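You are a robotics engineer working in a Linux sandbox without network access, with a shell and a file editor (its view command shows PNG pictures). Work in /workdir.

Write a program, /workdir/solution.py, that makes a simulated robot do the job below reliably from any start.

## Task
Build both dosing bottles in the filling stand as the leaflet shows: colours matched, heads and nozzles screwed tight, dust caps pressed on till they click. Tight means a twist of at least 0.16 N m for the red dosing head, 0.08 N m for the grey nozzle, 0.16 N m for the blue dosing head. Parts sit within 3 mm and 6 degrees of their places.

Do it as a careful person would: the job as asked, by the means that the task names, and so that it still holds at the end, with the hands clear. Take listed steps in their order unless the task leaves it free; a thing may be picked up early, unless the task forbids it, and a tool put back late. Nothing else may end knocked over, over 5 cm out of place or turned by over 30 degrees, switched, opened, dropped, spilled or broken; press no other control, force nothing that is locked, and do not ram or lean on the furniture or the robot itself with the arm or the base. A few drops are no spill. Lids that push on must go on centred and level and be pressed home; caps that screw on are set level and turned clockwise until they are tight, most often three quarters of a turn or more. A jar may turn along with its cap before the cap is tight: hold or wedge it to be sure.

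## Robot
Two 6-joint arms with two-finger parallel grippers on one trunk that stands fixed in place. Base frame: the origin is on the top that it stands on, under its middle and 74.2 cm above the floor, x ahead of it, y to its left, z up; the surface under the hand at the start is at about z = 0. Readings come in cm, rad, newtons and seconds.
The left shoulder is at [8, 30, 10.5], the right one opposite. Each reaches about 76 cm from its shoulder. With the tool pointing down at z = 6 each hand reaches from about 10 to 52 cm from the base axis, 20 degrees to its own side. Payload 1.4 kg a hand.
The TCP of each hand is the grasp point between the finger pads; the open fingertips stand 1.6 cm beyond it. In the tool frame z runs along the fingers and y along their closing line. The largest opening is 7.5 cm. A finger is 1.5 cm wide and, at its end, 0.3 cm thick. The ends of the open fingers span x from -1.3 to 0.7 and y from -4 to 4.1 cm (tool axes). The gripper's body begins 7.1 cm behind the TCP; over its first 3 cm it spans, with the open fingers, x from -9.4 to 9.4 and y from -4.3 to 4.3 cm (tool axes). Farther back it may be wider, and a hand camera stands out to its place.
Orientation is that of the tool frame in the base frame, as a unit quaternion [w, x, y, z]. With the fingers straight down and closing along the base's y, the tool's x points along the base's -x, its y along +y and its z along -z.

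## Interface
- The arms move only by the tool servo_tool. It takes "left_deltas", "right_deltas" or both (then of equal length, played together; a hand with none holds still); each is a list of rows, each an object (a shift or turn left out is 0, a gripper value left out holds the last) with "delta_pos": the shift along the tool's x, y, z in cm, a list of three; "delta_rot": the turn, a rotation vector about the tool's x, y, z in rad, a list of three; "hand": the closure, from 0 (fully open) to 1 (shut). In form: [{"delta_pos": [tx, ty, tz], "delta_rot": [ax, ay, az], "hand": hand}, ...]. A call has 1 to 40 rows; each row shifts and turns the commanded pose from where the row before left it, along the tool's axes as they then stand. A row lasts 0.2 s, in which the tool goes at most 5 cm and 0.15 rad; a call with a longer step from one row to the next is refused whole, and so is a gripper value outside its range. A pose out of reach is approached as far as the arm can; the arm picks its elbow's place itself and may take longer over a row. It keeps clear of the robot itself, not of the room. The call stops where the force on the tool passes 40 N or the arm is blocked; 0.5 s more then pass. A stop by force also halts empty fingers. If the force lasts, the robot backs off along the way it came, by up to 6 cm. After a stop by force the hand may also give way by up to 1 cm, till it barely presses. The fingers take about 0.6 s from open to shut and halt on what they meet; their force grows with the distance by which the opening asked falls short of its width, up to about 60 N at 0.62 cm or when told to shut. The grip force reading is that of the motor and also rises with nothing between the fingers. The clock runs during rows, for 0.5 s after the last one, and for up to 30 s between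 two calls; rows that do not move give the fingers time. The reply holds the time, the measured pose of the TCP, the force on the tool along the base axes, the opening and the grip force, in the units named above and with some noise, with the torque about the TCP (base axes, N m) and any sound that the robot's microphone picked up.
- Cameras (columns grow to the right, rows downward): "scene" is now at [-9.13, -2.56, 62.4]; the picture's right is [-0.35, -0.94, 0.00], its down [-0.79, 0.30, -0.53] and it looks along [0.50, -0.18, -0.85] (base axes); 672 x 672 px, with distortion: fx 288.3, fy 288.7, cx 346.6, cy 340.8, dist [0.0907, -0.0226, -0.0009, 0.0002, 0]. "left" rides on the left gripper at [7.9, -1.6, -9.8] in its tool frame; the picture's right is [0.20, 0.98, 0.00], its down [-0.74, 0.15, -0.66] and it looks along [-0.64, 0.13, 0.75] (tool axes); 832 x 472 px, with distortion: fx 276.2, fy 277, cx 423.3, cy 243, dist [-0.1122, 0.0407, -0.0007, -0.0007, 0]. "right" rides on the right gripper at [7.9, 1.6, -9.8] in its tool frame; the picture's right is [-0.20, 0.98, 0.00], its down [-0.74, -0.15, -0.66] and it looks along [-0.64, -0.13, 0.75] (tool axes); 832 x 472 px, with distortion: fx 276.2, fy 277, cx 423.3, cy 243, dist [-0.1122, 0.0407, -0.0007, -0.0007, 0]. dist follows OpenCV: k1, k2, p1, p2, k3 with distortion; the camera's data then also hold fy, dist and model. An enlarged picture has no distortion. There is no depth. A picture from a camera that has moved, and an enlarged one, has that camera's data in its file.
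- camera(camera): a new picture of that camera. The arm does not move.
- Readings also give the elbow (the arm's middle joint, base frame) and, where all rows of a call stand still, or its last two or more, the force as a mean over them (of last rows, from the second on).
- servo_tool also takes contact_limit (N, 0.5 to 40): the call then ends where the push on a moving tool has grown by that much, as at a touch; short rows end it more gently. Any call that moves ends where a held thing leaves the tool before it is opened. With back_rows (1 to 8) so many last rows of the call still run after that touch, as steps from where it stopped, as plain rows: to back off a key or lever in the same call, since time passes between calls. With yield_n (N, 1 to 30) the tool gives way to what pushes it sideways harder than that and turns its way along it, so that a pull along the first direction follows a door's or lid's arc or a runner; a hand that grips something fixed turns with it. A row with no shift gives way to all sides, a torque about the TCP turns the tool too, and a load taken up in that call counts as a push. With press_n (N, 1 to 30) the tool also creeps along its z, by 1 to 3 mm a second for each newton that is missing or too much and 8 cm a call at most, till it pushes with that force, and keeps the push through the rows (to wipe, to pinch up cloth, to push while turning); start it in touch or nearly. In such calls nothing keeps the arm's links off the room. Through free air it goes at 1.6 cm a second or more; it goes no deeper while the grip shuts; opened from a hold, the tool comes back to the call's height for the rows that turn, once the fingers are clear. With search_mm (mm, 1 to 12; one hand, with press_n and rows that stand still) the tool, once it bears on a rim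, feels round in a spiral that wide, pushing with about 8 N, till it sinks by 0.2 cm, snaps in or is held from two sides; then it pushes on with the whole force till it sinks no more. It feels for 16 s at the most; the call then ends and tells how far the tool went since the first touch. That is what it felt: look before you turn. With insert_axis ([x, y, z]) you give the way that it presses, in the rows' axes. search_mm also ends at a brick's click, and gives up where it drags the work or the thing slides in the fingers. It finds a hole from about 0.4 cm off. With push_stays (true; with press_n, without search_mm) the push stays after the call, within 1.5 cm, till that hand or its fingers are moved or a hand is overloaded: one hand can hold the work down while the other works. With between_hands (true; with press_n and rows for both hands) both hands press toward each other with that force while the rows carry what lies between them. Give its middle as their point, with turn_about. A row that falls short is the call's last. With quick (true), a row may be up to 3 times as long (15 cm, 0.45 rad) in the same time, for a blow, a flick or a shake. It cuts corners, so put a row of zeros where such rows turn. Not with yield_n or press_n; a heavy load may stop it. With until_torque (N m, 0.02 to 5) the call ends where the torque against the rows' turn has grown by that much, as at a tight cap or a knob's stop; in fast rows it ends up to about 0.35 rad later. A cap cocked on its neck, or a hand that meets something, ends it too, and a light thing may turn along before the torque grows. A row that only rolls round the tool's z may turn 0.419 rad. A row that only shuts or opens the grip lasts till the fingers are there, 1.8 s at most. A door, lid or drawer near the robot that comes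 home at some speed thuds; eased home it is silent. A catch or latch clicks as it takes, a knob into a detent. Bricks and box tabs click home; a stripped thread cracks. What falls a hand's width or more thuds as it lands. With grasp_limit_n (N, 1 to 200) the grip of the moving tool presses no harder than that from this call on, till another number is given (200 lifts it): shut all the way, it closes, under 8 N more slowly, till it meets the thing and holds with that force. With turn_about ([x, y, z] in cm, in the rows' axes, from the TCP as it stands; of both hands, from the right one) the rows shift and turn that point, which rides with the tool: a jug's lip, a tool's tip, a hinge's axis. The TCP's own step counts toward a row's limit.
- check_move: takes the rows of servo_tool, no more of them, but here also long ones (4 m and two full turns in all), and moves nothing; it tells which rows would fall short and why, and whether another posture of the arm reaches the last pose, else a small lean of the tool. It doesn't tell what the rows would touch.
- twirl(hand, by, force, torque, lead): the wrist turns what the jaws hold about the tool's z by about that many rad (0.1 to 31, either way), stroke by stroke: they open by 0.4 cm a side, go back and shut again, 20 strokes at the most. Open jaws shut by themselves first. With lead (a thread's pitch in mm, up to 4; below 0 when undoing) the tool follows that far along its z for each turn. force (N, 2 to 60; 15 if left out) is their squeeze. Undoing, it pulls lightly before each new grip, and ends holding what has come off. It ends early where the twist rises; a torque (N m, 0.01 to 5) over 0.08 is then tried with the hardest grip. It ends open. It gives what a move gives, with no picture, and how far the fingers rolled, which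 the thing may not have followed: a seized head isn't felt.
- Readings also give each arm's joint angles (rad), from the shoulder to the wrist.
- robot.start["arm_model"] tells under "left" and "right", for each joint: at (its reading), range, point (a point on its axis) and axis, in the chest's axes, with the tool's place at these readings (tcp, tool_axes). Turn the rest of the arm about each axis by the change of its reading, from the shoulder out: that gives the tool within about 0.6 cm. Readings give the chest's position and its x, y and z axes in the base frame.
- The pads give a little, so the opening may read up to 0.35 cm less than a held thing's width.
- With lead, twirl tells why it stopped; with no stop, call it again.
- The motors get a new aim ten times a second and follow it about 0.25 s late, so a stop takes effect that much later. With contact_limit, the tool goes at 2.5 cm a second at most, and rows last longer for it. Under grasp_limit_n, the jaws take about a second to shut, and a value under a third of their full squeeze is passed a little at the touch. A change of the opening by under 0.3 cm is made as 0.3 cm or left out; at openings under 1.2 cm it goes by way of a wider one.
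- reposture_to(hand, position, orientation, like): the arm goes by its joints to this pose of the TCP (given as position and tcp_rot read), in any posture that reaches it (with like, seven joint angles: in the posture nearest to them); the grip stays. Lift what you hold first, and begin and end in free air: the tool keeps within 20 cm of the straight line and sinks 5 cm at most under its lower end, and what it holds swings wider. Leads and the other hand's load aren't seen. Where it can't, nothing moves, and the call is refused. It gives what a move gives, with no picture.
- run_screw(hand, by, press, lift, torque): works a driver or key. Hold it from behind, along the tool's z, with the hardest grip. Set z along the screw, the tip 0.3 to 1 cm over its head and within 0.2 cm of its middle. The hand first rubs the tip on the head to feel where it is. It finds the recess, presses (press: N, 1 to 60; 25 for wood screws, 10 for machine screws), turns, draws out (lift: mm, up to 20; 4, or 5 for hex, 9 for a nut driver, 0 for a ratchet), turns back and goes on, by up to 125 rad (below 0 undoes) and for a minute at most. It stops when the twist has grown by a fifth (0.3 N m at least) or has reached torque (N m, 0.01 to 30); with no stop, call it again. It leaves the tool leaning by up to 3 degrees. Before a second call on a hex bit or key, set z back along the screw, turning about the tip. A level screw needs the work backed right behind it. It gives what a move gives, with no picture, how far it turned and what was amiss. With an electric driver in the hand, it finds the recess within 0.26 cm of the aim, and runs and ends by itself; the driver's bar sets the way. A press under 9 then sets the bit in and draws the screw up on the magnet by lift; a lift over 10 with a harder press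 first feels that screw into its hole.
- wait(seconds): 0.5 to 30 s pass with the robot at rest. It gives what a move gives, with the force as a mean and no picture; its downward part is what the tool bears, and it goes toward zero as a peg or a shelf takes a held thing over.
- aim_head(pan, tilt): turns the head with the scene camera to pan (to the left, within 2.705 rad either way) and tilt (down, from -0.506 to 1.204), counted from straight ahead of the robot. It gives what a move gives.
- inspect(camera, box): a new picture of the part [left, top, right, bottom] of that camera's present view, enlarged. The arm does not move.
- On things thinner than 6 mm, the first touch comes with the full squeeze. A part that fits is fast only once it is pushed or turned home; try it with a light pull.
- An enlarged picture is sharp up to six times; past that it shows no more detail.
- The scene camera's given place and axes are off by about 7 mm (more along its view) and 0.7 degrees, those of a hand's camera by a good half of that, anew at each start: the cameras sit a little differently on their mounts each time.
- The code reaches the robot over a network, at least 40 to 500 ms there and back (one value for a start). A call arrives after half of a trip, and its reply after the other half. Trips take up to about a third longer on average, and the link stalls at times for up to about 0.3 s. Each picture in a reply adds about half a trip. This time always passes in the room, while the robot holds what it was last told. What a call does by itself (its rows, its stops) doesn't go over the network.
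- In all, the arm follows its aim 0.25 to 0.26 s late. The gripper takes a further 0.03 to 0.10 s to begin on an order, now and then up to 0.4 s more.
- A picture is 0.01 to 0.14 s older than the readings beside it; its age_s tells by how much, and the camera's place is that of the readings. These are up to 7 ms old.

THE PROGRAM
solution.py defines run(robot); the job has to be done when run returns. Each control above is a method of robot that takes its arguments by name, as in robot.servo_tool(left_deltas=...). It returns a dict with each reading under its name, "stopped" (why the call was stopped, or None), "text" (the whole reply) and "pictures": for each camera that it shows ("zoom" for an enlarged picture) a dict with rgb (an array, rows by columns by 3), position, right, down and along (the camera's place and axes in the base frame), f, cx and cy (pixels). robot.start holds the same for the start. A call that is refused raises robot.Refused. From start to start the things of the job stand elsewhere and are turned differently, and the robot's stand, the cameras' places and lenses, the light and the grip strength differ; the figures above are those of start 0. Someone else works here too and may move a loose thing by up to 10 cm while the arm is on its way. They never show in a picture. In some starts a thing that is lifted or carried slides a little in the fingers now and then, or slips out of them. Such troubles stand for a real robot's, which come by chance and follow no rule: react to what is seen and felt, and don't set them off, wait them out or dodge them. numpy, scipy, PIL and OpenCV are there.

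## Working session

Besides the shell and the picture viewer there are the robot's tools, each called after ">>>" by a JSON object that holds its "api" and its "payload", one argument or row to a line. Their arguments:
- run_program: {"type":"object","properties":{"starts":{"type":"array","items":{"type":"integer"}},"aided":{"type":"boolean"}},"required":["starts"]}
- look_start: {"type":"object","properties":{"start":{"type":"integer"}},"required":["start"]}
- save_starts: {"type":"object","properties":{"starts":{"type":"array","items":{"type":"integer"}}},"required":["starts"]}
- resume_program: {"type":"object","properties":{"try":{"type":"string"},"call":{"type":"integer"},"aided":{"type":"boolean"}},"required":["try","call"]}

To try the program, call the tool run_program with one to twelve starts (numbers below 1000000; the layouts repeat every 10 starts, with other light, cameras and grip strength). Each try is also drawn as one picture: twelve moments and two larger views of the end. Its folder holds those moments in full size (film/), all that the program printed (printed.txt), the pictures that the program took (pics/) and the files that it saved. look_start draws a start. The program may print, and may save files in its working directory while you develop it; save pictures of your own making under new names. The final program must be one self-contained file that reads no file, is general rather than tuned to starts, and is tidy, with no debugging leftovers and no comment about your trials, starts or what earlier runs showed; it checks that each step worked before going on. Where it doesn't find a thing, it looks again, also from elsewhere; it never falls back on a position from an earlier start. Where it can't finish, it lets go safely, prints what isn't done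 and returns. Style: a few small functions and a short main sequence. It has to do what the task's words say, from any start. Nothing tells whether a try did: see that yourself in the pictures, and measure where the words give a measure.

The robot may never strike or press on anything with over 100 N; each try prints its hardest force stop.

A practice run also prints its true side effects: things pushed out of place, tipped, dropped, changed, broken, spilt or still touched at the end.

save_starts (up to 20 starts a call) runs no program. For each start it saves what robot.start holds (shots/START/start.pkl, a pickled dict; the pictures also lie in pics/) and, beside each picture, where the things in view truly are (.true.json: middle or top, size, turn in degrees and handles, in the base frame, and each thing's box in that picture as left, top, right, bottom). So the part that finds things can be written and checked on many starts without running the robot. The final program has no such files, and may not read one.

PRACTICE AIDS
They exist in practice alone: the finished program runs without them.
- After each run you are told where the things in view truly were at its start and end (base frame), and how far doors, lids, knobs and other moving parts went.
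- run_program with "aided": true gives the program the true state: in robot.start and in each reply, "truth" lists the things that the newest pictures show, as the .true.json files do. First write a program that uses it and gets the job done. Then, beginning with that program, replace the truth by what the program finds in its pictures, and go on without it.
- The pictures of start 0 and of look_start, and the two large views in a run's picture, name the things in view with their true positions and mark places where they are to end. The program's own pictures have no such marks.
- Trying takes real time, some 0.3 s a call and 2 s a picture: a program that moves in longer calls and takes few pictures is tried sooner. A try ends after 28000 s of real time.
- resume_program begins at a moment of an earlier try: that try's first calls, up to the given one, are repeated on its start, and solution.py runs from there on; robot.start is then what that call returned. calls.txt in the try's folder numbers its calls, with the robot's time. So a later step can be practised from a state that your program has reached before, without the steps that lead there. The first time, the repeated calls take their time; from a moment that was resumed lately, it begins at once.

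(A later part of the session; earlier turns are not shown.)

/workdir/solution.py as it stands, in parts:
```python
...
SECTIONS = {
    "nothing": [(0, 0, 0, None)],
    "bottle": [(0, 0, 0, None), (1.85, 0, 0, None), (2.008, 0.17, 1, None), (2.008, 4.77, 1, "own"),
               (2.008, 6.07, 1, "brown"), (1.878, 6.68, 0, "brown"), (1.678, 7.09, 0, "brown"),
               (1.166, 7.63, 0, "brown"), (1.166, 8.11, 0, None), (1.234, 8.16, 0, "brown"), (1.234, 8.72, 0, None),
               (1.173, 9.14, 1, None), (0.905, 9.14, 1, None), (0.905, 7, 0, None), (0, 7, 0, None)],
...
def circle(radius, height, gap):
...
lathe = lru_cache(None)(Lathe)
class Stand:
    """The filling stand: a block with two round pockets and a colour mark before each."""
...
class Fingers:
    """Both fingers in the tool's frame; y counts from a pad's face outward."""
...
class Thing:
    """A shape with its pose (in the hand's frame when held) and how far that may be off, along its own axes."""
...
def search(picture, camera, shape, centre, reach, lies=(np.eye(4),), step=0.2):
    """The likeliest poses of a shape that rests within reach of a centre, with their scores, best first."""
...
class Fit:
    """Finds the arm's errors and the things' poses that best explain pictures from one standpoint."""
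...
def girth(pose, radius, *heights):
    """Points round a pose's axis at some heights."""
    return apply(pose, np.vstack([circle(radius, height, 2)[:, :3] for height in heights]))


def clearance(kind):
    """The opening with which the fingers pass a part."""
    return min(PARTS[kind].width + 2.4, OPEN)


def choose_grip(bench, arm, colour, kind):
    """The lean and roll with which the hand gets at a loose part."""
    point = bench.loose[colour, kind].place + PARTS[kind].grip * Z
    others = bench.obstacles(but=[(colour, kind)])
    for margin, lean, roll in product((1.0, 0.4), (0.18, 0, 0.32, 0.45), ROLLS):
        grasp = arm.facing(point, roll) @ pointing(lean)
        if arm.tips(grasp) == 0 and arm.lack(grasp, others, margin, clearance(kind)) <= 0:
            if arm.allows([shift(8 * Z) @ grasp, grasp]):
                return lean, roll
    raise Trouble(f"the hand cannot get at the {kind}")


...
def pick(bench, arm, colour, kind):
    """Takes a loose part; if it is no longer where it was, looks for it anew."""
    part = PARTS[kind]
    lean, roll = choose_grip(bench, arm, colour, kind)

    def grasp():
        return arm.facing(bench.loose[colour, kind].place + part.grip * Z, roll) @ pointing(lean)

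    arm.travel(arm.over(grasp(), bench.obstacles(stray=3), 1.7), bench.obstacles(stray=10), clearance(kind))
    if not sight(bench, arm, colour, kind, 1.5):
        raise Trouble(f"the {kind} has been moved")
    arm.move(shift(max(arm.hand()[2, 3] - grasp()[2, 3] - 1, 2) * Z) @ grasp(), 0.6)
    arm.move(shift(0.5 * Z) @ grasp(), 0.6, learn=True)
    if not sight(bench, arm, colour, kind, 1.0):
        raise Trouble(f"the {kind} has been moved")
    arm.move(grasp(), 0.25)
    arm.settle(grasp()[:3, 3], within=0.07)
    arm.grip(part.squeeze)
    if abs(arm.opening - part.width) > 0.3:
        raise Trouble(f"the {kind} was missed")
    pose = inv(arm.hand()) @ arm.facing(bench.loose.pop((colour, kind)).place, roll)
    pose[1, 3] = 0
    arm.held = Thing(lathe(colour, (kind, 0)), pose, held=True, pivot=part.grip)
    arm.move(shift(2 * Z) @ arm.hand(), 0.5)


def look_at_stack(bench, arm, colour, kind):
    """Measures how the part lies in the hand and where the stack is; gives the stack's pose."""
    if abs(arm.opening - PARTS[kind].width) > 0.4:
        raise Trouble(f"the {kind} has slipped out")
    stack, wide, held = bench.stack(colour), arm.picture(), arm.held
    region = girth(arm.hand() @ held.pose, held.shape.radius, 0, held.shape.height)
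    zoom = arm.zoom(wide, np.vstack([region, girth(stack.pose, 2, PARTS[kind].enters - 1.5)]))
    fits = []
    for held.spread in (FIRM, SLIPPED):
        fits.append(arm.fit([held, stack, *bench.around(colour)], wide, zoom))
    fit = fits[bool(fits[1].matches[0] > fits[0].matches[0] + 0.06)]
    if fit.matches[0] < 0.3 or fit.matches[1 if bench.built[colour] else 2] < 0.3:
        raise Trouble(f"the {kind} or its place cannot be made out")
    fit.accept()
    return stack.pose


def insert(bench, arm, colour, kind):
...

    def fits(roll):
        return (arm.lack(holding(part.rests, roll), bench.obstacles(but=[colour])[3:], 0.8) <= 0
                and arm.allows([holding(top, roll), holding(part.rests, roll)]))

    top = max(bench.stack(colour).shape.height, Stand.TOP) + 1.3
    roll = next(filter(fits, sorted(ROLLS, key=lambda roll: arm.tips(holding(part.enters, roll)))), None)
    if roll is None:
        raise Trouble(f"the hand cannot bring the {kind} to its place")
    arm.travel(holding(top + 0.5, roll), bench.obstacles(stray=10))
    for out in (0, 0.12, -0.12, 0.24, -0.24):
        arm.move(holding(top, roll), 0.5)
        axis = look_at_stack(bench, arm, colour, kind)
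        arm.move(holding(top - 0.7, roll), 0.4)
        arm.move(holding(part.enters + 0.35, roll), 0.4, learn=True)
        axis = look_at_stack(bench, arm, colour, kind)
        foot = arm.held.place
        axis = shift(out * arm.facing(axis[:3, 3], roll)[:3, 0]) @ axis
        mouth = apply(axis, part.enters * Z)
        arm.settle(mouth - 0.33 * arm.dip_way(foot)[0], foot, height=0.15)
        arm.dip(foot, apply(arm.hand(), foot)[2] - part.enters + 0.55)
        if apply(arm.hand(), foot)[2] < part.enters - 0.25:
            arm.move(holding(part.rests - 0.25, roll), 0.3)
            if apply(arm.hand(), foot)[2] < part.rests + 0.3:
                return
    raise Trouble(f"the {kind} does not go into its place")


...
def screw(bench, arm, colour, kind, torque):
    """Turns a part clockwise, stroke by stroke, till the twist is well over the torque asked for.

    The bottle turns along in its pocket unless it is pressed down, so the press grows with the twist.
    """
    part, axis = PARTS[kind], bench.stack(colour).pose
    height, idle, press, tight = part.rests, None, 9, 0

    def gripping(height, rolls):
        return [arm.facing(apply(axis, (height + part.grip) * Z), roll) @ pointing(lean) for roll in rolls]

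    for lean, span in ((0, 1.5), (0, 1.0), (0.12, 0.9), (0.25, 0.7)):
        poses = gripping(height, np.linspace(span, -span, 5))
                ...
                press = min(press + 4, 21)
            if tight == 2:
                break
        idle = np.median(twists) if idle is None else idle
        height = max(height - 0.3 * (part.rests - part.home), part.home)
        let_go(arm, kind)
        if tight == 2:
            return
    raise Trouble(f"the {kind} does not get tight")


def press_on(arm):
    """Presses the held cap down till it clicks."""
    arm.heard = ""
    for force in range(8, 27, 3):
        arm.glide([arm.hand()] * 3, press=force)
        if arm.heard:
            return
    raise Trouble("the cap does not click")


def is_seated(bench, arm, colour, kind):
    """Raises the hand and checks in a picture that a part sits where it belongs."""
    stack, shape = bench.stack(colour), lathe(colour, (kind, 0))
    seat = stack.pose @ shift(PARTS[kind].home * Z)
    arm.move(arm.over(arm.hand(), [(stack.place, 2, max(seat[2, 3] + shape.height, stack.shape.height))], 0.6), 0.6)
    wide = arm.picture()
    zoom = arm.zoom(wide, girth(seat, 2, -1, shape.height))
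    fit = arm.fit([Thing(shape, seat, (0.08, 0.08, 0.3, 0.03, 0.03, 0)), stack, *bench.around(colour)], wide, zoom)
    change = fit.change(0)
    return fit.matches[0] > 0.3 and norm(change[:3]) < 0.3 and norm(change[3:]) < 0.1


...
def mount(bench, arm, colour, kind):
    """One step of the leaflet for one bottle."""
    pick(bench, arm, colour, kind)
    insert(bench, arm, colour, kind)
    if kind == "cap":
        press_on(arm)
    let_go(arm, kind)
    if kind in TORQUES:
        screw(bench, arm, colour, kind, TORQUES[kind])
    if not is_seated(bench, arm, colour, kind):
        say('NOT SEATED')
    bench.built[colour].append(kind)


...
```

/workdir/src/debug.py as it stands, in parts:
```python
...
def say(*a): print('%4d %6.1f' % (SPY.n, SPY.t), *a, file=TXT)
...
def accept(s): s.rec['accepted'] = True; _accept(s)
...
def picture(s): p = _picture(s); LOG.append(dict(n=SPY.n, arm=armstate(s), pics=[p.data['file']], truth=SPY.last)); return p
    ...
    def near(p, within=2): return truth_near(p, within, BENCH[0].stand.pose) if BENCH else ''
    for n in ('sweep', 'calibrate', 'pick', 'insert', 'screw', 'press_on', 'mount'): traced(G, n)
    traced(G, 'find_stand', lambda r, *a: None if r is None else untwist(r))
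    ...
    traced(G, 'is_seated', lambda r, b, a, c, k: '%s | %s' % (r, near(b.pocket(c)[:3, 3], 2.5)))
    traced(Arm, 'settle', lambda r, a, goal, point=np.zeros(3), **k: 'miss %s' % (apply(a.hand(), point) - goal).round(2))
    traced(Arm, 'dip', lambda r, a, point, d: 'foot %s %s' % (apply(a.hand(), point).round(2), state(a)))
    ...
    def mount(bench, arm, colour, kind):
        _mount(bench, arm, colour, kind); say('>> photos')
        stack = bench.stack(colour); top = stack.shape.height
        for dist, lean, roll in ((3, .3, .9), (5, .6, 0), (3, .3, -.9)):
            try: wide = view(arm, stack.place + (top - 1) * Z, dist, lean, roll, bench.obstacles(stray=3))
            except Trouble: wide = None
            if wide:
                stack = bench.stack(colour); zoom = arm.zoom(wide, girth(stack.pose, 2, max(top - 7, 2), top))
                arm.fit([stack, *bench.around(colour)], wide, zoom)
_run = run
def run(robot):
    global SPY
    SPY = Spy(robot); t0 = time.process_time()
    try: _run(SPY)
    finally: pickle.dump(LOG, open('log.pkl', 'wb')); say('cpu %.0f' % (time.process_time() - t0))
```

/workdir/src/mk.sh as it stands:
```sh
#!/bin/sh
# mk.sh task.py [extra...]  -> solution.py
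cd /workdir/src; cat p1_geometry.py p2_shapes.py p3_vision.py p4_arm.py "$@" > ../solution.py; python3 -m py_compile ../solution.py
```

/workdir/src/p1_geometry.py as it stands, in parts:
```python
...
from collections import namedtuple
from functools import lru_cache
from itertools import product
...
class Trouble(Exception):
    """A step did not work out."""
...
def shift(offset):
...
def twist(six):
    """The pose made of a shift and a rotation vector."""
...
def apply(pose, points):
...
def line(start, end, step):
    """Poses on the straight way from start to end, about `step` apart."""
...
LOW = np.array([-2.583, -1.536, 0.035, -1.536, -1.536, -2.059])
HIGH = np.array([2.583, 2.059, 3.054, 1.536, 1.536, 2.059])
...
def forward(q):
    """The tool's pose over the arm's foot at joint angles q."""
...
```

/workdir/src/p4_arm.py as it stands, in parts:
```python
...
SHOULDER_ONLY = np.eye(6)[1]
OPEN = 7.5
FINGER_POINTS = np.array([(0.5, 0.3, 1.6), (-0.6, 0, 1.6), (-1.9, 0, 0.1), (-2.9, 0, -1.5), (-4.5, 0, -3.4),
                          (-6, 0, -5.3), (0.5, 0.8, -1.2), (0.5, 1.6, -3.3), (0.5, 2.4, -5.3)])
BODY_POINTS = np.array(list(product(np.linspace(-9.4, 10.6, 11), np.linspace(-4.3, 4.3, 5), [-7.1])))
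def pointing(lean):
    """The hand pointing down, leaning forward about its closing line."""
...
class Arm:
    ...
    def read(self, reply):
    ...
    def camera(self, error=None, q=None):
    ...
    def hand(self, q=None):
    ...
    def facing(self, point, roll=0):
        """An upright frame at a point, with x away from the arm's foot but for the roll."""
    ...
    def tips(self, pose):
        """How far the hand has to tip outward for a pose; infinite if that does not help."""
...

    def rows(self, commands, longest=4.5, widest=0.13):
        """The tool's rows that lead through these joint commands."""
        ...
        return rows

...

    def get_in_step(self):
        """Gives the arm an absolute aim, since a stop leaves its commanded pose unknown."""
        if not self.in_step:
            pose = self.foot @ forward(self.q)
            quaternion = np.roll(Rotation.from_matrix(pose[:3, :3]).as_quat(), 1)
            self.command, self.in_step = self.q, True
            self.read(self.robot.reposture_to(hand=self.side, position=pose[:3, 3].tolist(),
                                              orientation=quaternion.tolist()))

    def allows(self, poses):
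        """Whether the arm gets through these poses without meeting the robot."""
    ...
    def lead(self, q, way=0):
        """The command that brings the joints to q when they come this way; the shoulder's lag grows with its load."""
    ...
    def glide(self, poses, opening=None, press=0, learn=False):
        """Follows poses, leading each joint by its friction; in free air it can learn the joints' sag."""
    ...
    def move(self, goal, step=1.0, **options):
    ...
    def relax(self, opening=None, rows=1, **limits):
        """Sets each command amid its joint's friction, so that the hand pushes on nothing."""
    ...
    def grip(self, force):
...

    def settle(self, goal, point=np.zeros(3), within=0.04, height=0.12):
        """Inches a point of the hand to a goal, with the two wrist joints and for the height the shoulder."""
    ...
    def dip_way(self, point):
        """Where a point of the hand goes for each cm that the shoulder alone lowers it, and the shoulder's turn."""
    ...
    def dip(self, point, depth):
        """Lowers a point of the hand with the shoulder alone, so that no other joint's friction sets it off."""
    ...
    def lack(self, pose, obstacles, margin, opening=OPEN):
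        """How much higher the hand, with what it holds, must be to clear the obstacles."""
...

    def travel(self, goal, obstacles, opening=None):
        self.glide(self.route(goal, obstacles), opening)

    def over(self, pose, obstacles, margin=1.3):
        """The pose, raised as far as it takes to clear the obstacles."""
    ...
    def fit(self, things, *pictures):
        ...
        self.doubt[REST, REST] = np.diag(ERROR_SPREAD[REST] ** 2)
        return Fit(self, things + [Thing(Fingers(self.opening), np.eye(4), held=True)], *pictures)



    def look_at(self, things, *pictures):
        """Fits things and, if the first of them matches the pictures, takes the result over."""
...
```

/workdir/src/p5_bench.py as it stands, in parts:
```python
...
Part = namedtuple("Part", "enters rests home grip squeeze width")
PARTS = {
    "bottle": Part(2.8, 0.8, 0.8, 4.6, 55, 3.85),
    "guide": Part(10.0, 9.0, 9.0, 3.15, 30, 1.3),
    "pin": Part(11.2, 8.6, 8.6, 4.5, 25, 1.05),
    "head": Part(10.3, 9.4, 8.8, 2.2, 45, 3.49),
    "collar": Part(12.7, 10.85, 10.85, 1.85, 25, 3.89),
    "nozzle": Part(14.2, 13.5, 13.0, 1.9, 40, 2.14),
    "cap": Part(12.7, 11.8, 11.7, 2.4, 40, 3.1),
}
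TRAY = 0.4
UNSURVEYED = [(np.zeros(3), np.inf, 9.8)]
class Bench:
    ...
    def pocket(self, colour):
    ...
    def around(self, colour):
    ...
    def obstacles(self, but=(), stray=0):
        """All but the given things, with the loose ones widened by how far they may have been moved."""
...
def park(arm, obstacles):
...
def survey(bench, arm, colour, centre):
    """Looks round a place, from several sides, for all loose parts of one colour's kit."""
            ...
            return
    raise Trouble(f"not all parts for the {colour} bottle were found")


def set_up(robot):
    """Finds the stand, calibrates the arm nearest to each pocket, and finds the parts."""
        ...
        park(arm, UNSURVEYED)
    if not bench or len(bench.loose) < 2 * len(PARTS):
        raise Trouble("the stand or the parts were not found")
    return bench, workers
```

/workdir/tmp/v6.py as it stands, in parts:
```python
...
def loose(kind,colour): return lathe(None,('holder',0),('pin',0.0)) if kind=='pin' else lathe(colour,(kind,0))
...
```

```bash
cd /workdir && grep -e 'fit bottle' -e look_at_stack -e 'sight' runs/035_start23/log.txt | awk '$1<204' | sed 's/nothing[^|]*|//g' | cut -c1-200;  python3 tmp/sh.py runs/035_start23 127 173 127r 173r
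```

```text
  99  201.1 fit bottle 0.59 [-0.05 -0.1   0.  ] [-0.1 -0.2] | fingers 0.72 cam [-0.013 -0.015  0.07   0.003  0.     0.   ]
  99  201.1    sight True [18.35 -2.03  0.4 ] tcp [18.14 -2.34 12.65] F [-0.9 -1.4 -1.5] Mz -0.02 open 6.21 | bottle d[-0.1  -0.14] z0.4 t0 y-84.0
 103  206.1 fit bottle 0.71 [-0.04 -0.01  0.  ] [ 0. -0.] | fingers 0.58 cam [-0.005 -0.008  0.025  0.001 -0.    -0.   ]
 103  206.1    sight True [18.31 -2.04  0.4 ] tcp [18.38 -2.3   5.69] F [-0.4  0.5  0.2] Mz 0.04 open 6.21 | bottle d[-0.05 -0.13] z0.4 t0 y-84.0
 115  224.2 fit bottle 0.67 [-0.01 -0.05  0.05] [ 0.1 -0.5] |  stand 0.55 |  fingers 0.95 cam [-0.096 -0.04  -0.024  0.003  0.001  0.002]
 115  224.2 fit bottle 0.67 [-0.01 -0.05  0.05] [ 0.1 -0.5] |  stand 0.55 |  fingers 0.96 cam [-0.097 -0.04  -0.024  0.003  0.001  0.002]
 115  224.2    look_at_stack held [ 0.787 -0.039  4.586  0.013  0.178 -0.006] foot-axis [ 0.11 -0.2   4.05] | bottle d[ 0.16 -0.22] z4.0 t0 y-155.0
 119  227.5 fit bottle 0.70 [-0.01 -0.01  0.  ] [-0.   0.1] |  stand 0.63 |  fingers 0.93 cam [-0.04  -0.06   0.027  0.001  0.001  0.003]
 119  227.5 fit bottle 0.69 [-0.01 -0.01  0.  ] [-0.   0.1] |  stand 0.63 |  fingers 0.93 cam [-0.04  -0.06   0.027  0.001  0.001  0.003]
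 119  227.5    look_at_stack held [ 0.802 -0.048  4.582  0.014  0.179 -0.006] foot-axis [ 0.22 -0.1   3.3 ] | bottle d[ 0.25 -0.12] z3.2 t0 y-155.0
 127  235.4 fit bottle 0.67 [-0. -0. -0.] [0. 0.] |  stand 0.85 |  fingers 0.92 cam [-0.01   0.002  0.017  0.002  0.001  0.002]
 132  239.4 fit bottle 0.67 [ 0.01 -0.05  0.1 ] [0.5 0.3] |  stand 0.77 |  fingers 0.80 cam [ 0.024 -0.026  0.027  0.001  0.003 -0.002]
 137  246.2 fit bottle 0.53 [-0.03 -0.04  0.  ] [-0.1 -0. ] | stand 0.81 |  fingers 0.78 cam [ 0.01  -0.071  0.123  0.     0.     0.001]
 143  253.9 fit bottle 0.58 [-0.02 -0.03  0.02] [0.1 0.4] | stand 0.59 |  fingers 0.75 cam [-0.029 -0.019  0.025 -0.001 -0.002  0.   ]
 147  260.0 fit bottle 0.58 [-0.02  0.41  0.02] [ 0.1 -0.3] | fingers 1.00 cam [ 0.021 -0.316  0.299  0.009 -0.    -0.   ]
 147  260.0    sight True [ 20.41 -74.63   0.42] tcp [ 20.4  -75.32  12.39] F [-1.7  3.7 -2.3] Mz -0.04 open 6.26 | bottle d[-0.07  0.06] z0.4 t0 y-103.0
 151  265.1 fit bottle 0.73 [-0.03  0.17  0.01] [-0.2 -0.3] | fingers 0.80 cam [-0.021 -0.151  0.152  0.005  0.     0.   ]
 151  265.1    sight True [ 20.18 -74.66   0.44] tcp [ 20.22 -74.63   5.17] F [-0.7  1.5  0.5] Mz 0.01 open 6.26 | bottle d[0.16 0.1 ] z0.4 t0 y-103.0
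 164  283.3 fit bottle 0.68 [-0.04  0.03  0.08] [-0.1 -0.5] |  stand 0.62 | bottle 0.69 [ 0.02 -0.07  0.02] [-0.5  0. ] | fingers 0.87 cam [ 0.1   -0.075  0.033 -0.001 -0.    -0.001]
 164  283.3 fit bottle 0.69 [-0.04  0.03  0.09] [-0.1 -0.5] |  stand 0.62 | bottle 0.69 [ 0.02 -0.07  0.02] [-0.5  0. ] | fingers 0.87 cam [ 0.1   -0.076  0.033 -0.001 -0.    -0.001]
 164  283.3    look_at_stack held [ 0.8    0.025  4.383 -0.009  0.168  0.004] foot-axis [0.07 0.02 4.07] | bottle d[0.05 0.04] z4.0 t0 y-73.0
 168  286.8 fit bottle 0.47 [-0.09 -0.02 -0.08] [-0.  3.] |  stand 0.84 | bottle 0.67 [-0.02 -0.09  0.03] [-0.4  0.1] | fingers 0.87 cam [ 0.076 -0.043  0.039 -0.002 -0.001 -0.002]
 168  286.8 fit bottle 0.45 [-0.1  -0.02 -0.07] [-0.  3.] |  stand 0.84 | bottle 0.67 [-0.02 -0.09  0.03] [-0.4  0.1] | fingers 0.88 cam [ 0.076 -0.043  0.039 -0.002 -0.001 -0.002]
 168  286.8    look_at_stack held [ 1.142  0.005  4.401 -0.009  0.22   0.004] foot-axis [-0.18  0.21  2.85] | bottle d[ 0.16 -0.06] z2.8 t0 y-74.0
 180  298.1 fit bottle 0.68 [0.08 0.02 0.1 ] [ 0.  -3.1] |  stand 0.68 | bottle 0.71 [ 0.   -0.09  0.03] [-0.5  0.1] | fingers 0.88 cam [ 0.02  -0.028  0.043 -0.002 -0.001 -0.002]
 180  298.1 fit bottle 0.68 [0.08 0.02 0.1 ] [ 0.  -3.1] |  stand 0.68 | bottle 0.71 [-0.   -0.09  0.03] [-0.5  0.1] | fingers 0.87 cam [ 0.023 -0.027  0.041 -0.002 -0.001 -0.002]
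 180  298.1    look_at_stack held [ 0.804  0.028  4.368 -0.01   0.167  0.004] foot-axis [ 0.21 -0.11  3.88] | bottle d[ 0.06 -0.06] z3.7 t2 y-74.0
 184  301.5 fit bottle 0.48 [-0.07  0.   -0.1 ] [0.4 2.9] |  stand 0.76 | bottle 0.63 [ 0.01 -0.08  0.03] [-0.4  0. ] | fingers 0.89 cam [ 0.019 -0.046  0.012 -0.    -0.    -0.002]
 184  301.5 fit bottle 0.47 [-0.08  0.   -0.1 ] [0.4 2.9] |  stand 0.85 | bottle 0.64 [ 0.   -0.09  0.03] [-0.4  0. ] | fingers 0.89 cam [ 0.03  -0.051  0.004 -0.    -0.    -0.002]
 184  301.5    look_at_stack held [ 1.123  0.063  4.41  -0.016  0.218  0.004] foot-axis [-0.2   0.25  2.97] | bottle d[0.05 0.04] z3.0 t1 y-73.0
 190  306.9 fit bottle 0.68 [0.06 0.   0.11] [-0.3 -3. ] |  stand 0.66 | bottle 0.67 [ 0.03 -0.06  0.02] [-0.4  0. ] | fingers 0.89 cam [ 0.056 -0.047  0.036 -0.001  0.001 -0.001]
 190  306.9 fit bottle 0.69 [ 0.06 -0.    0.1 ] [-0.4 -3. ] |  stand 0.66 | bottle 0.65 [ 0.03 -0.06  0.02] [-0.4  0. ] | fingers 0.89 cam [ 0.056 -0.048  0.036 -0.001  0.001 -0.001]
 190  306.9    look_at_stack held [ 0.805  0.033  4.366 -0.01   0.166  0.004] foot-axis [ 0.38 -0.25  3.89] | bottle d[ 0.27 -0.15] z3.8 t2 y-74.0
 194  310.4 fit bottle 0.67 [ 0.    0.   -0.01] [0. 0.] |  stand 0.72 | bottle 0.68 [ 0.02 -0.07  0.03] [-0.3  0.2] | fingers 0.89 cam [ 0.04  -0.06   0.044 -0.001 -0.001 -0.001]
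 194  310.4 fit bottle 0.67 [ 0.    0.   -0.01] [0. 0.] |  stand 0.73 | bottle 0.68 [ 0.02 -0.07  0.03] [-0.3  0.2] | fingers 0.89 cam [ 0.039 -0.061  0.044 -0.001 -0.001 -0.001]
 194  310.4    look_at_stack held [ 0.807  0.038  4.374 -0.011  0.167  0.004] foot-axis [-0.11 -0.13  3.06] | bottle d[-0.03 -0.17] z3.0 t1 y-73.0
 202  318.4 fit bottle 0.66 [-0.01  0.   -0.  ] [-0.   0.3] |  stand 0.97 | bottle 0.63 [-0.   -0.07  0.04] [-0.2  0. ] | fingers 0.92 cam [ 0.048 -0.019  0.009 -0.002 -0.001  0.   ]
127 [0.672 0.    0.853 0.    0.918] [array([-0., -0., -0.,  0.,  0., -0.]), array([-0., -0., -0., -0., -0., -0.]), array([-0., -0., -0., -0., -0., -0.])]Traceback (most recent call last):
  File "/workdir/tmp/sh.py", line 5, in <module>
    wide=n.endswith('w'); raw=n.endswith('r'); r=[r for r in L if r['n']==int(n.rstrip('wr'))][-1]
                                                 ~~~~~~~~~~~~~~~~~~~~~~~~~~~~~~~~~~~~~~~~~~~~~^^^^
IndexError: list index out of range
```

View /workdir/tmp/m.png

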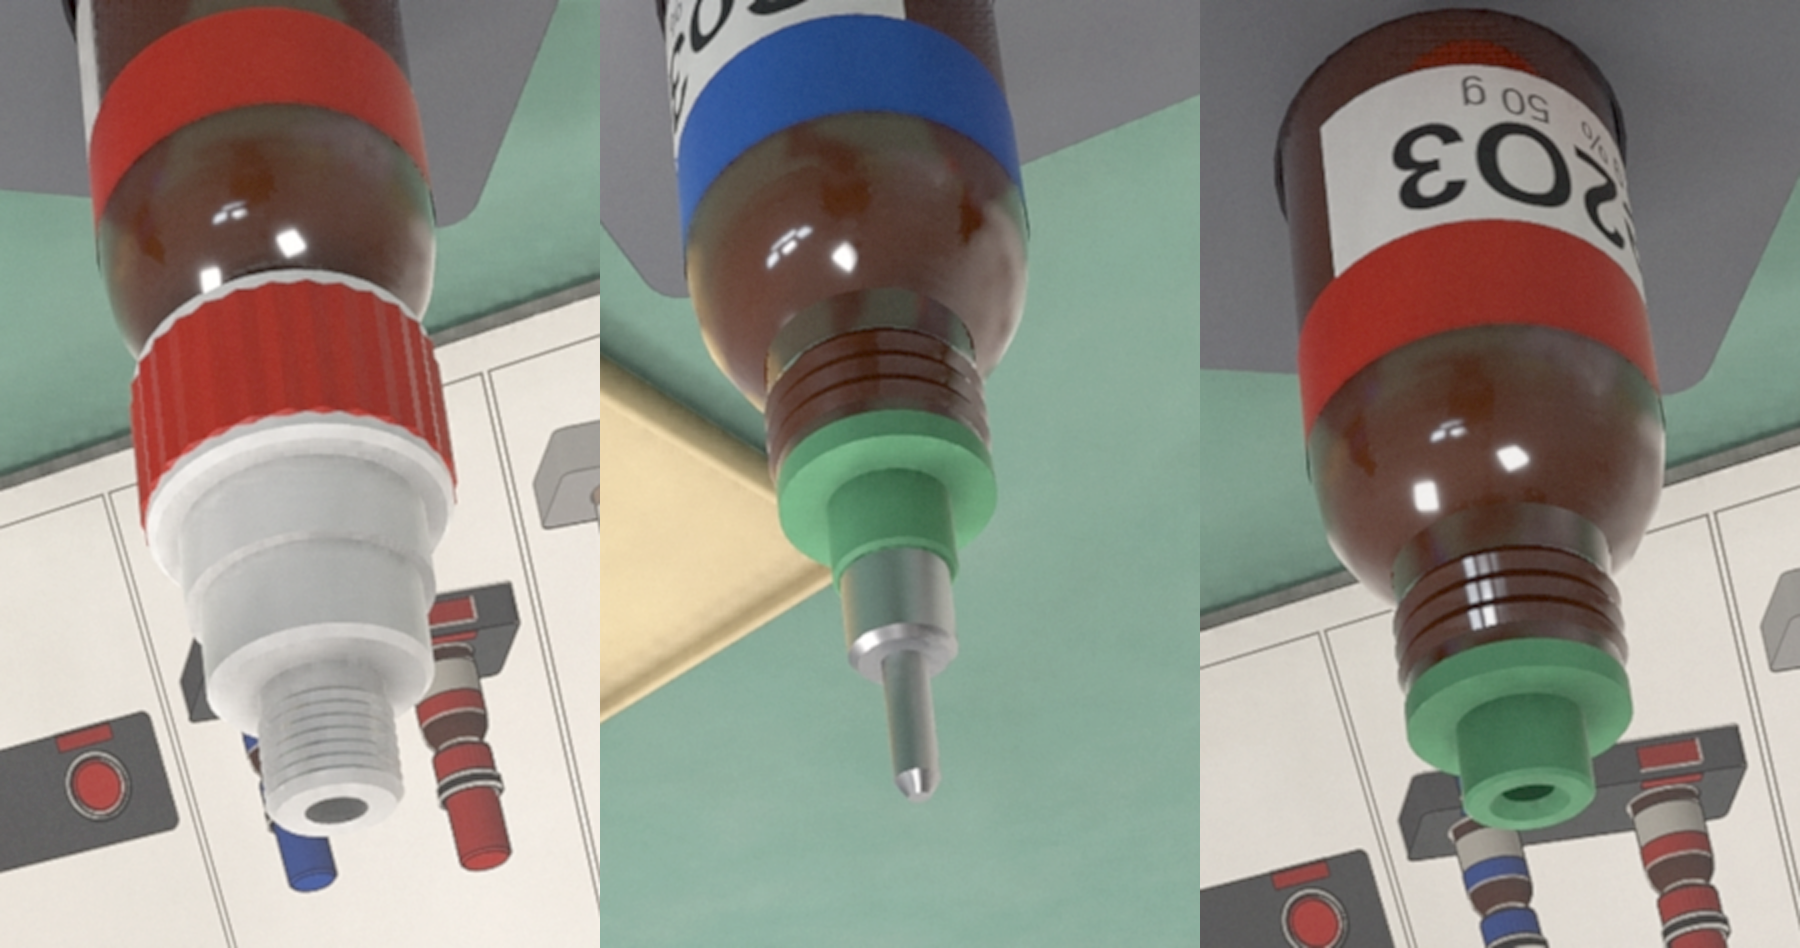

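```bash
cd /workdir && free -g | head -2
python3 - <<'E'
s=open('src/p4_arm.py').read()
s=s.replace('''    def get_in_step(self):
        """Gives the arm an absolute aim, since a stop leaves its commanded pose unknown."""
        if not self.in_step:
            pose = self.foot @ forward(self.q)
            quaternion = np.roll(Rotation.from_matrix(pose[:3, :3]).as_quat(), 1)
            self.command, self.in_step = self.q, True
            self.read(self.robot.reposture_to(hand=self.side, position=pose[:3, 3].tolist(),
                                              orientation=quaternion.tolist()))
''','''    def get_in_step(self, anyway=False):
        """Gives the arm an absolute aim: a stop leaves its commanded pose unknown, and relative rows drift."""
        if anyway or not self.in_step:
            command = np.clip(self.lead(self.q), LOW + 0.002, HIGH - 0.002)
            pose = self.foot @ forward(command)
            quaternion = np.roll(Rotation.from_matrix(pose[:3, :3]).as_quat(), 1)
            with suppress(self.robot.Refused):
                self.read(self.robot.reposture_to(hand=self.side, position=pose[:3, 3].tolist(),
                                                  orientation=quaternion.tolist()))
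                self.command, self.in_step = command, True
''')
s=s.replace('''    def travel(self, goal, obstacles, opening=None):
''','''    def travel(self, goal, obstacles, opening=None):
        self.get_in_step(anyway=True)
''')
s=s.replace('''        return Fit(self, things + [Thing(Fingers(self.opening), np.eye(4), held=True)], *pictures)



''','''        return Fit(self, things + [Thing(Fingers(self.opening), np.eye(4), held=True)], *pictures)

''')
s=s.replace("def rows(self, commands, longest=4.5, widest=0.13)","def rows(self, commands, longest=4.5, widest=0.14)")
s=s.replace('''OPEN = 7.5
''','''OPEN = 7.5
PAD = np.array([-0.05, 0, 1.2])  # the point between the fingertips with which they grip
''')
s=s.replace("def settle(self, goal, point=np.zeros(3), within","def settle(self, goal, point=PAD, within")
open('src/p4_arm.py','w').write(s.rstrip('\n')+'\n')
s=open('src/p1_geometry.py').read()
s=s.replace("from functools","from contextlib import suppress\nfrom functools")
open('src/p1_geometry.py','w').write(s)

s=open('src/p5_bench.py').read()
a=s.index('PARTS = {'); b=s.index('TRAY = 0.4')
s=s[:a]+'''PARTS = {
    "bottle": Part(2.8, 0.8, 0.8, 3.4, 55, 3.87),
    "guide": Part(10.0, 9.0, 9.0, 1.95, 30, 1.27),
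    "pin": Part(11.2, 8.6, 8.6, 3.3, 25, 1.07),
    "head": Part(10.3, 9.4, 8.8, 1.0, 45, 3.47),
    "collar": Part(12.7, 10.85, 10.85, 0.65, 25, 3.82),
    "nozzle": Part(14.2, 13.5, 13.0, 0.7, 40, 2.14),
    "cap": Part(12.7, 11.8, 11.7, 1.4, 40, 3.1),
}
'''+s[b:]
s=s.replace('''            return
    raise Trouble(f"not all parts for the {colour} bottle were found")
''','''            return
''')
s=s.replace('''    if not bench or len(bench.loose) < 2 * len(PARTS):
        raise Trouble("the stand or the parts were not found")''','''    if not bench or len({colour for colour, _ in bench.loose}) < 2:
        raise Trouble("the stand or the parts were not found")''')
open('src/p5_bench.py','w').write(s)
E
cat > src/p6_job.py <<'E'


# ---------------------------------------------------------------- handling the parts

ROLLS = sorted(np.arange(-1.5, 1.6, 0.25), key=abs)
FIRM, SLIPPED = (0.06, 0.02, 0.08, 0.005, 0.009, 0), (0.3, 0.03, 0.5, 0.01, 0.15, 0)
NUDGES = [(0, 0), (0, 0), (0.12, 0), (-0.12, 0), (0, 0.1), (0, -0.1), (0.24, 0), (-0.24, 0)]
TORQUES = {"head": 0.16, "nozzle": 0.08}


def girth(pose, radius, *heights):
    """Points round a pose's axis at some heights."""
    return apply(pose, np.vstack([circle(radius, height, 2)[:, :3] for height in heights]))


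def clearance(kind):
    """The opening with which the fingers pass a part."""
    return min(PARTS[kind].width + 2.4, OPEN)


def holds(arm, kind):
    return abs(arm.opening - PARTS[kind].width) < 0.3


def gripping(arm, point, lean, roll):
    """The hand's pose with its pads at a point."""
    return arm.facing(point, roll) @ pointing(lean) @ shift(-PAD)


def choose_grip(bench, arm, colour, kind):
    """The lean and roll with which the hand gets at a loose part."""
    point = bench.loose[colour, kind].place + PARTS[kind].grip * Z
    others = bench.obstacles(but=[(colour, kind)])
    for margin, lean, roll in product((1.0, 0.4), (0.18, 0, 0.32, 0.45), ROLLS):
        grasp = gripping(arm, point, lean, roll)
        if arm.tips(grasp) == 0 and arm.lack(grasp, others, margin, clearance(kind)) <= 0:
            if arm.allows([shift(8 * Z) @ grasp, grasp]):
                return lean, roll
    raise Trouble(f"the hand cannot get at the {kind}")


def sight(bench, arm, colour, kind, reach):
    """Measures where a loose part is; it has to be within reach of where it was last seen."""
    thing, wide = bench.loose[colour, kind], arm.picture()
    for score, pose in search(wide, arm.camera(), thing.shape, thing.place, reach, step=0.1)[:1]:
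        seen = Thing(thing.shape, shift(pose[:3, 3]), (0.2, 0.2, 0.02, 0.005, 0.005, 0))
        zoom = arm.zoom(wide, girth(seen.pose, seen.shape.radius, 0, seen.shape.height))
        if score > 0.15 and arm.look_at([seen], wide, zoom):
            bench.loose[colour, kind] = seen
            return
    raise Trouble(f"the {kind} has been moved")


def pick(bench, arm, colour, kind):
    """Takes a loose part, looking at it from above and once more between the fingers."""
    if (colour, kind) not in bench.loose:
        raise Trouble(f"the {kind} was not found")
    part = PARTS[kind]
    lean, roll = choose_grip(bench, arm, colour, kind)

    def grasp(above=0):
        return gripping(arm, bench.loose[colour, kind].place + (part.grip + above) * Z, lean, roll)

    arm.travel(arm.over(grasp(), bench.obstacles(stray=3), 1.7), bench.obstacles(stray=10), clearance(kind))
    sight(bench, arm, colour, kind, 1.5)
    arm.move(grasp(max(arm.hand()[2, 3] - grasp()[2, 3] - 1, 2)), 0.6)
    arm.move(grasp(0.5), 0.6, learn=True)
    sight(bench, arm, colour, kind, 1.0)
    arm.move(grasp(), 0.25)
    arm.settle(apply(grasp(), PAD), within=0.07)
    arm.grip(part.squeeze)
    if not holds(arm, kind):
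        raise Trouble(f"the {kind} was missed")
    bench.taken_from = bench.loose.pop((colour, kind)).place
    pose = inv(arm.hand()) @ arm.facing(bench.taken_from, roll)
    pose[1, 3] = 0
    arm.held = Thing(lathe(colour, (kind, 0)), pose, held=True, pivot=part.grip)
    arm.move(shift(2.5 * Z) @ arm.hand(), 0.5)


def look_at_stack(bench, arm, colour, kind):
    """Measures how the part lies in the hand and where the stack is; gives the stack's pose."""
    if not holds(arm, kind):
        raise Trouble(f"the {kind} has slipped out")
    stack, wide, held = bench.stack(colour), arm.picture(), arm.held
    region = girth(arm.hand() @ held.pose, held.shape.radius, 0, held.shape.height)
    zoom = arm.zoom(wide, np.vstack([region, girth(stack.pose, 2, PARTS[kind].enters - 1.5)]))
    fits = []
    for held.spread in (FIRM, SLIPPED):
        fits.append(arm.fit([held, stack, *bench.around(colour)], wide, zoom))
    fit = fits[bool(fits[1].matches[0] > fits[0].matches[0] + 0.06)]
    if fit.matches[0] < 0.3 or fit.matches[1 if bench.built[colour] else 2] < 0.3:
        raise Trouble(f"the {kind} or its place cannot be made out")
    fit.accept()
    return stack.pose


def insert(bench, arm, colour, kind):
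    """Carries the held part over its stack and lowers it till it rests; where it catches, tries beside."""
    part, axis = PARTS[kind], bench.pocket(colour)

    def holding(height, roll):
        return arm.facing(apply(axis, height * Z), roll) @ inv(arm.held.pose)

    def fits(roll):
        return (arm.lack(holding(part.rests, roll), bench.obstacles(but=[colour])[3:], 0.8) <= 0
                and arm.allows([holding(top, roll), holding(part.rests, roll)]))

    top = max(bench.stack(colour).shape.height, Stand.TOP) + 1.3
    roll = next(filter(fits, sorted(ROLLS, key=lambda roll: arm.tips(holding(part.enters, roll)))), None)
    if roll is None:
        raise Trouble(f"the hand cannot bring the {kind} to its place")
    arm.travel(holding(top, roll), bench.obstacles(stray=10))
    for out, aside in NUDGES:
        arm.get_in_step(anyway=True)
        axis = look_at_stack(bench, arm, colour, kind)
        arm.glide(line(arm.hand(), holding(top - 0.7, roll), 0.4)
                  + line(holding(top - 0.7, roll), holding(part.enters + 0.4, roll), 0.4), learn=True)
        axis = look_at_stack(bench, arm, colour, kind)
        axis = shift(arm.facing(axis[:3, 3], roll)[:3, :2] @ [out, aside]) @ axis
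        foot = arm.held.place
        arm.settle(apply(axis, part.enters * Z) - 0.33 * arm.dip_way(foot)[0], foot, height=0.15)
        arm.dip(foot, apply(arm.hand(), foot)[2] - part.enters + 0.55)
        if apply(arm.hand(), foot)[2] < part.enters - 0.25:
            arm.move(holding(part.rests - 0.25, roll), 0.3)
            if apply(arm.hand(), foot)[2] < part.rests + 0.3:
                return
        arm.move(holding(top, roll), 0.5)
    raise Trouble(f"the {kind} does not go into its place")


def let_go(arm, kind):
    arm.relax(rows=2)
    arm.relax(clearance(kind), 3)
    arm.held = None


def screw(bench, arm, colour, kind):
    """Turns a part clockwise, stroke by stroke, till the twist is well over the torque asked for.

    The bottle turns along in its pocket unless it is pressed down, so the press grows with the twist.
    """
    part, axis = PARTS[kind], bench.stack(colour).pose
    height, idle, press, tight = part.rests + part.grip, [], 9, 0

    def turning(height, rolls):
        return [gripping(arm, apply(axis, height * Z), lean, roll) for roll in rolls]

    for span, lean in product((1.5, 1.0, 0.6), (0, 0.1, 0.2)):
        poses = turning(height + 0.3, np.linspace(span, -span, 5))
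        if max(map(arm.tips, poses)) == 0 and arm.allows(poses):
            break
    for _ in range(int(15 / span)):
        arm.get_in_step(anyway=True)
        arm.glide(turning(height, [*np.arange(arm.roll(), span, 0.125), span]))
        arm.settle(apply(axis, height * Z), within=0.07, height=0.15)
        arm.grip(part.squeeze)
        if not holds(arm, kind):
            raise Trouble(f"the {kind} is not where it was put")
        for rolls in np.array_split(np.arange(span, -span, -0.1) - 0.1, round(span * 2.5)):
            arm.glide(turning(apply(arm.hand(), PAD)[2], rolls), press=press)
            twist_gain = arm.moment[2] - np.median(idle) if len(idle) > 2 else 0
            if twist_gain < 0.07:
                idle.append(arm.moment[2])
            elif twist_gain < TORQUES[kind] + 0.07:
                press = min(press + 4, 21)
            else:
                tight += 1
            if tight == 2:
                return let_go(arm, kind)
        let_go(arm, kind)
        height = max(height - 0.15 * span * (part.rests - part.home), part.home + part.grip)
    raise Trouble(f"the {kind} does not get tight")


def press_on(arm):
    """Presses the held cap down till it clicks."""
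    arm.heard = ""
    for force in range(8, 27, 3):
        arm.glide([arm.hand()] * 2, press=force)
        if arm.heard:
            return
    raise Trouble("the cap does not click")


def is_seated(bench, arm, colour, kind):
    """Raises the hand and checks in a picture that a part sits where it belongs."""
    stack, shape = bench.stack(colour), lathe(colour, (kind, 0))
    seat = stack.pose @ shift(PARTS[kind].home * Z)
    arm.move(arm.over(arm.hand(), [(stack.place, 2, max(seat[2, 3] + shape.height, stack.shape.height))], 0.6), 0.6)
    wide = arm.picture()
    zoom = arm.zoom(wide, girth(seat, 2, -1, shape.height))
    fit = arm.fit([Thing(shape, seat, (0.08, 0.08, 0.3, 0.03, 0.03, 0)), stack, *bench.around(colour)], wide, zoom)
    change = fit.change(0)
    return fit.matches[0] > 0.3 and norm(change[:3]) < 0.3 and norm(change[3:]) < 0.1


def mount(bench, arm, colour, kind):
    """One step of the leaflet for one bottle."""
    pick(bench, arm, colour, kind)
    insert(bench, arm, colour, kind)
    if kind == "cap":
        press_on(arm)
    let_go(arm, kind)
    if kind in TORQUES:
        screw(bench, arm, colour, kind)
    if not is_seated(bench, arm, colour, kind):
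        say('NOT SEATED')
    bench.built[colour].append(kind)


def free_hand(bench, arm, kind):
    """Puts a part that is still held back where it came from, and raises the open hand."""
    if arm.held and holds(arm, kind):
        back = arm.facing(bench.taken_from, arm.roll()) @ inv(arm.held.pose)
        arm.travel(shift(Z) @ back, bench.obstacles())
        arm.move(back, 0.3)
    let_go(arm, kind)
    arm.move(arm.over(arm.hand(), bench.obstacles(stray=10)), 0.6)


def mount_with_retries(bench, arm, colour, kind):
    for tries_left in range(3, -1, -1):
        centre = np.mean([thing.place for key, thing in bench.loose.items() if key[0] == colour], axis=0)
        try:
            return mount(bench, arm, colour, kind)
        except Trouble:
            free_hand(bench, arm, kind)
            if not tries_left:
                raise
            survey(bench, arm, colour, centre)


def run(robot):
    bench, workers = set_up(robot)
    for kind, colour in product(PARTS, workers):
        mount_with_retries(bench, workers[colour], colour, kind)
        if len(set(workers.values())) > 1:
            park(workers[colour], bench.obstacles(stray=10))
    park(workers[colour], bench.obstacles(stray=10))
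E
python3 - <<'E'
s=open('src/debug.py').read()
s=s.replace("""        for dist, lean, roll in ((3, .3, .9), (5, .6, 0), (3, .3, -.9)):""","""        for dist, lean, roll in ((3, .4, .5),)[:kind in ('collar', 'nozzle', 'cap')]:""")
s=s.replace("goal, point=np.zeros(3), **k","goal, point=PAD, **k")
s=s.replace("'screw', 'press_on', 'mount')","'screw', 'press_on', 'mount', 'free_hand')")
s=s.replace("""    try: _run(SPY)
""","""    try: _run(SPY)
    except Trouble as e: say('!! GAVE UP', e); print('gave up', e)
""")
open('src/debug.py','w').write(s)
E
sh src/mk.sh p5_bench.py p6_job.py debug.py; python3 -m pyflakes solution.py 2>/dev/null | head
```

```text
               total        used        free      shared  buff/cache   available
Mem:               3           0           3           0           0           3
```

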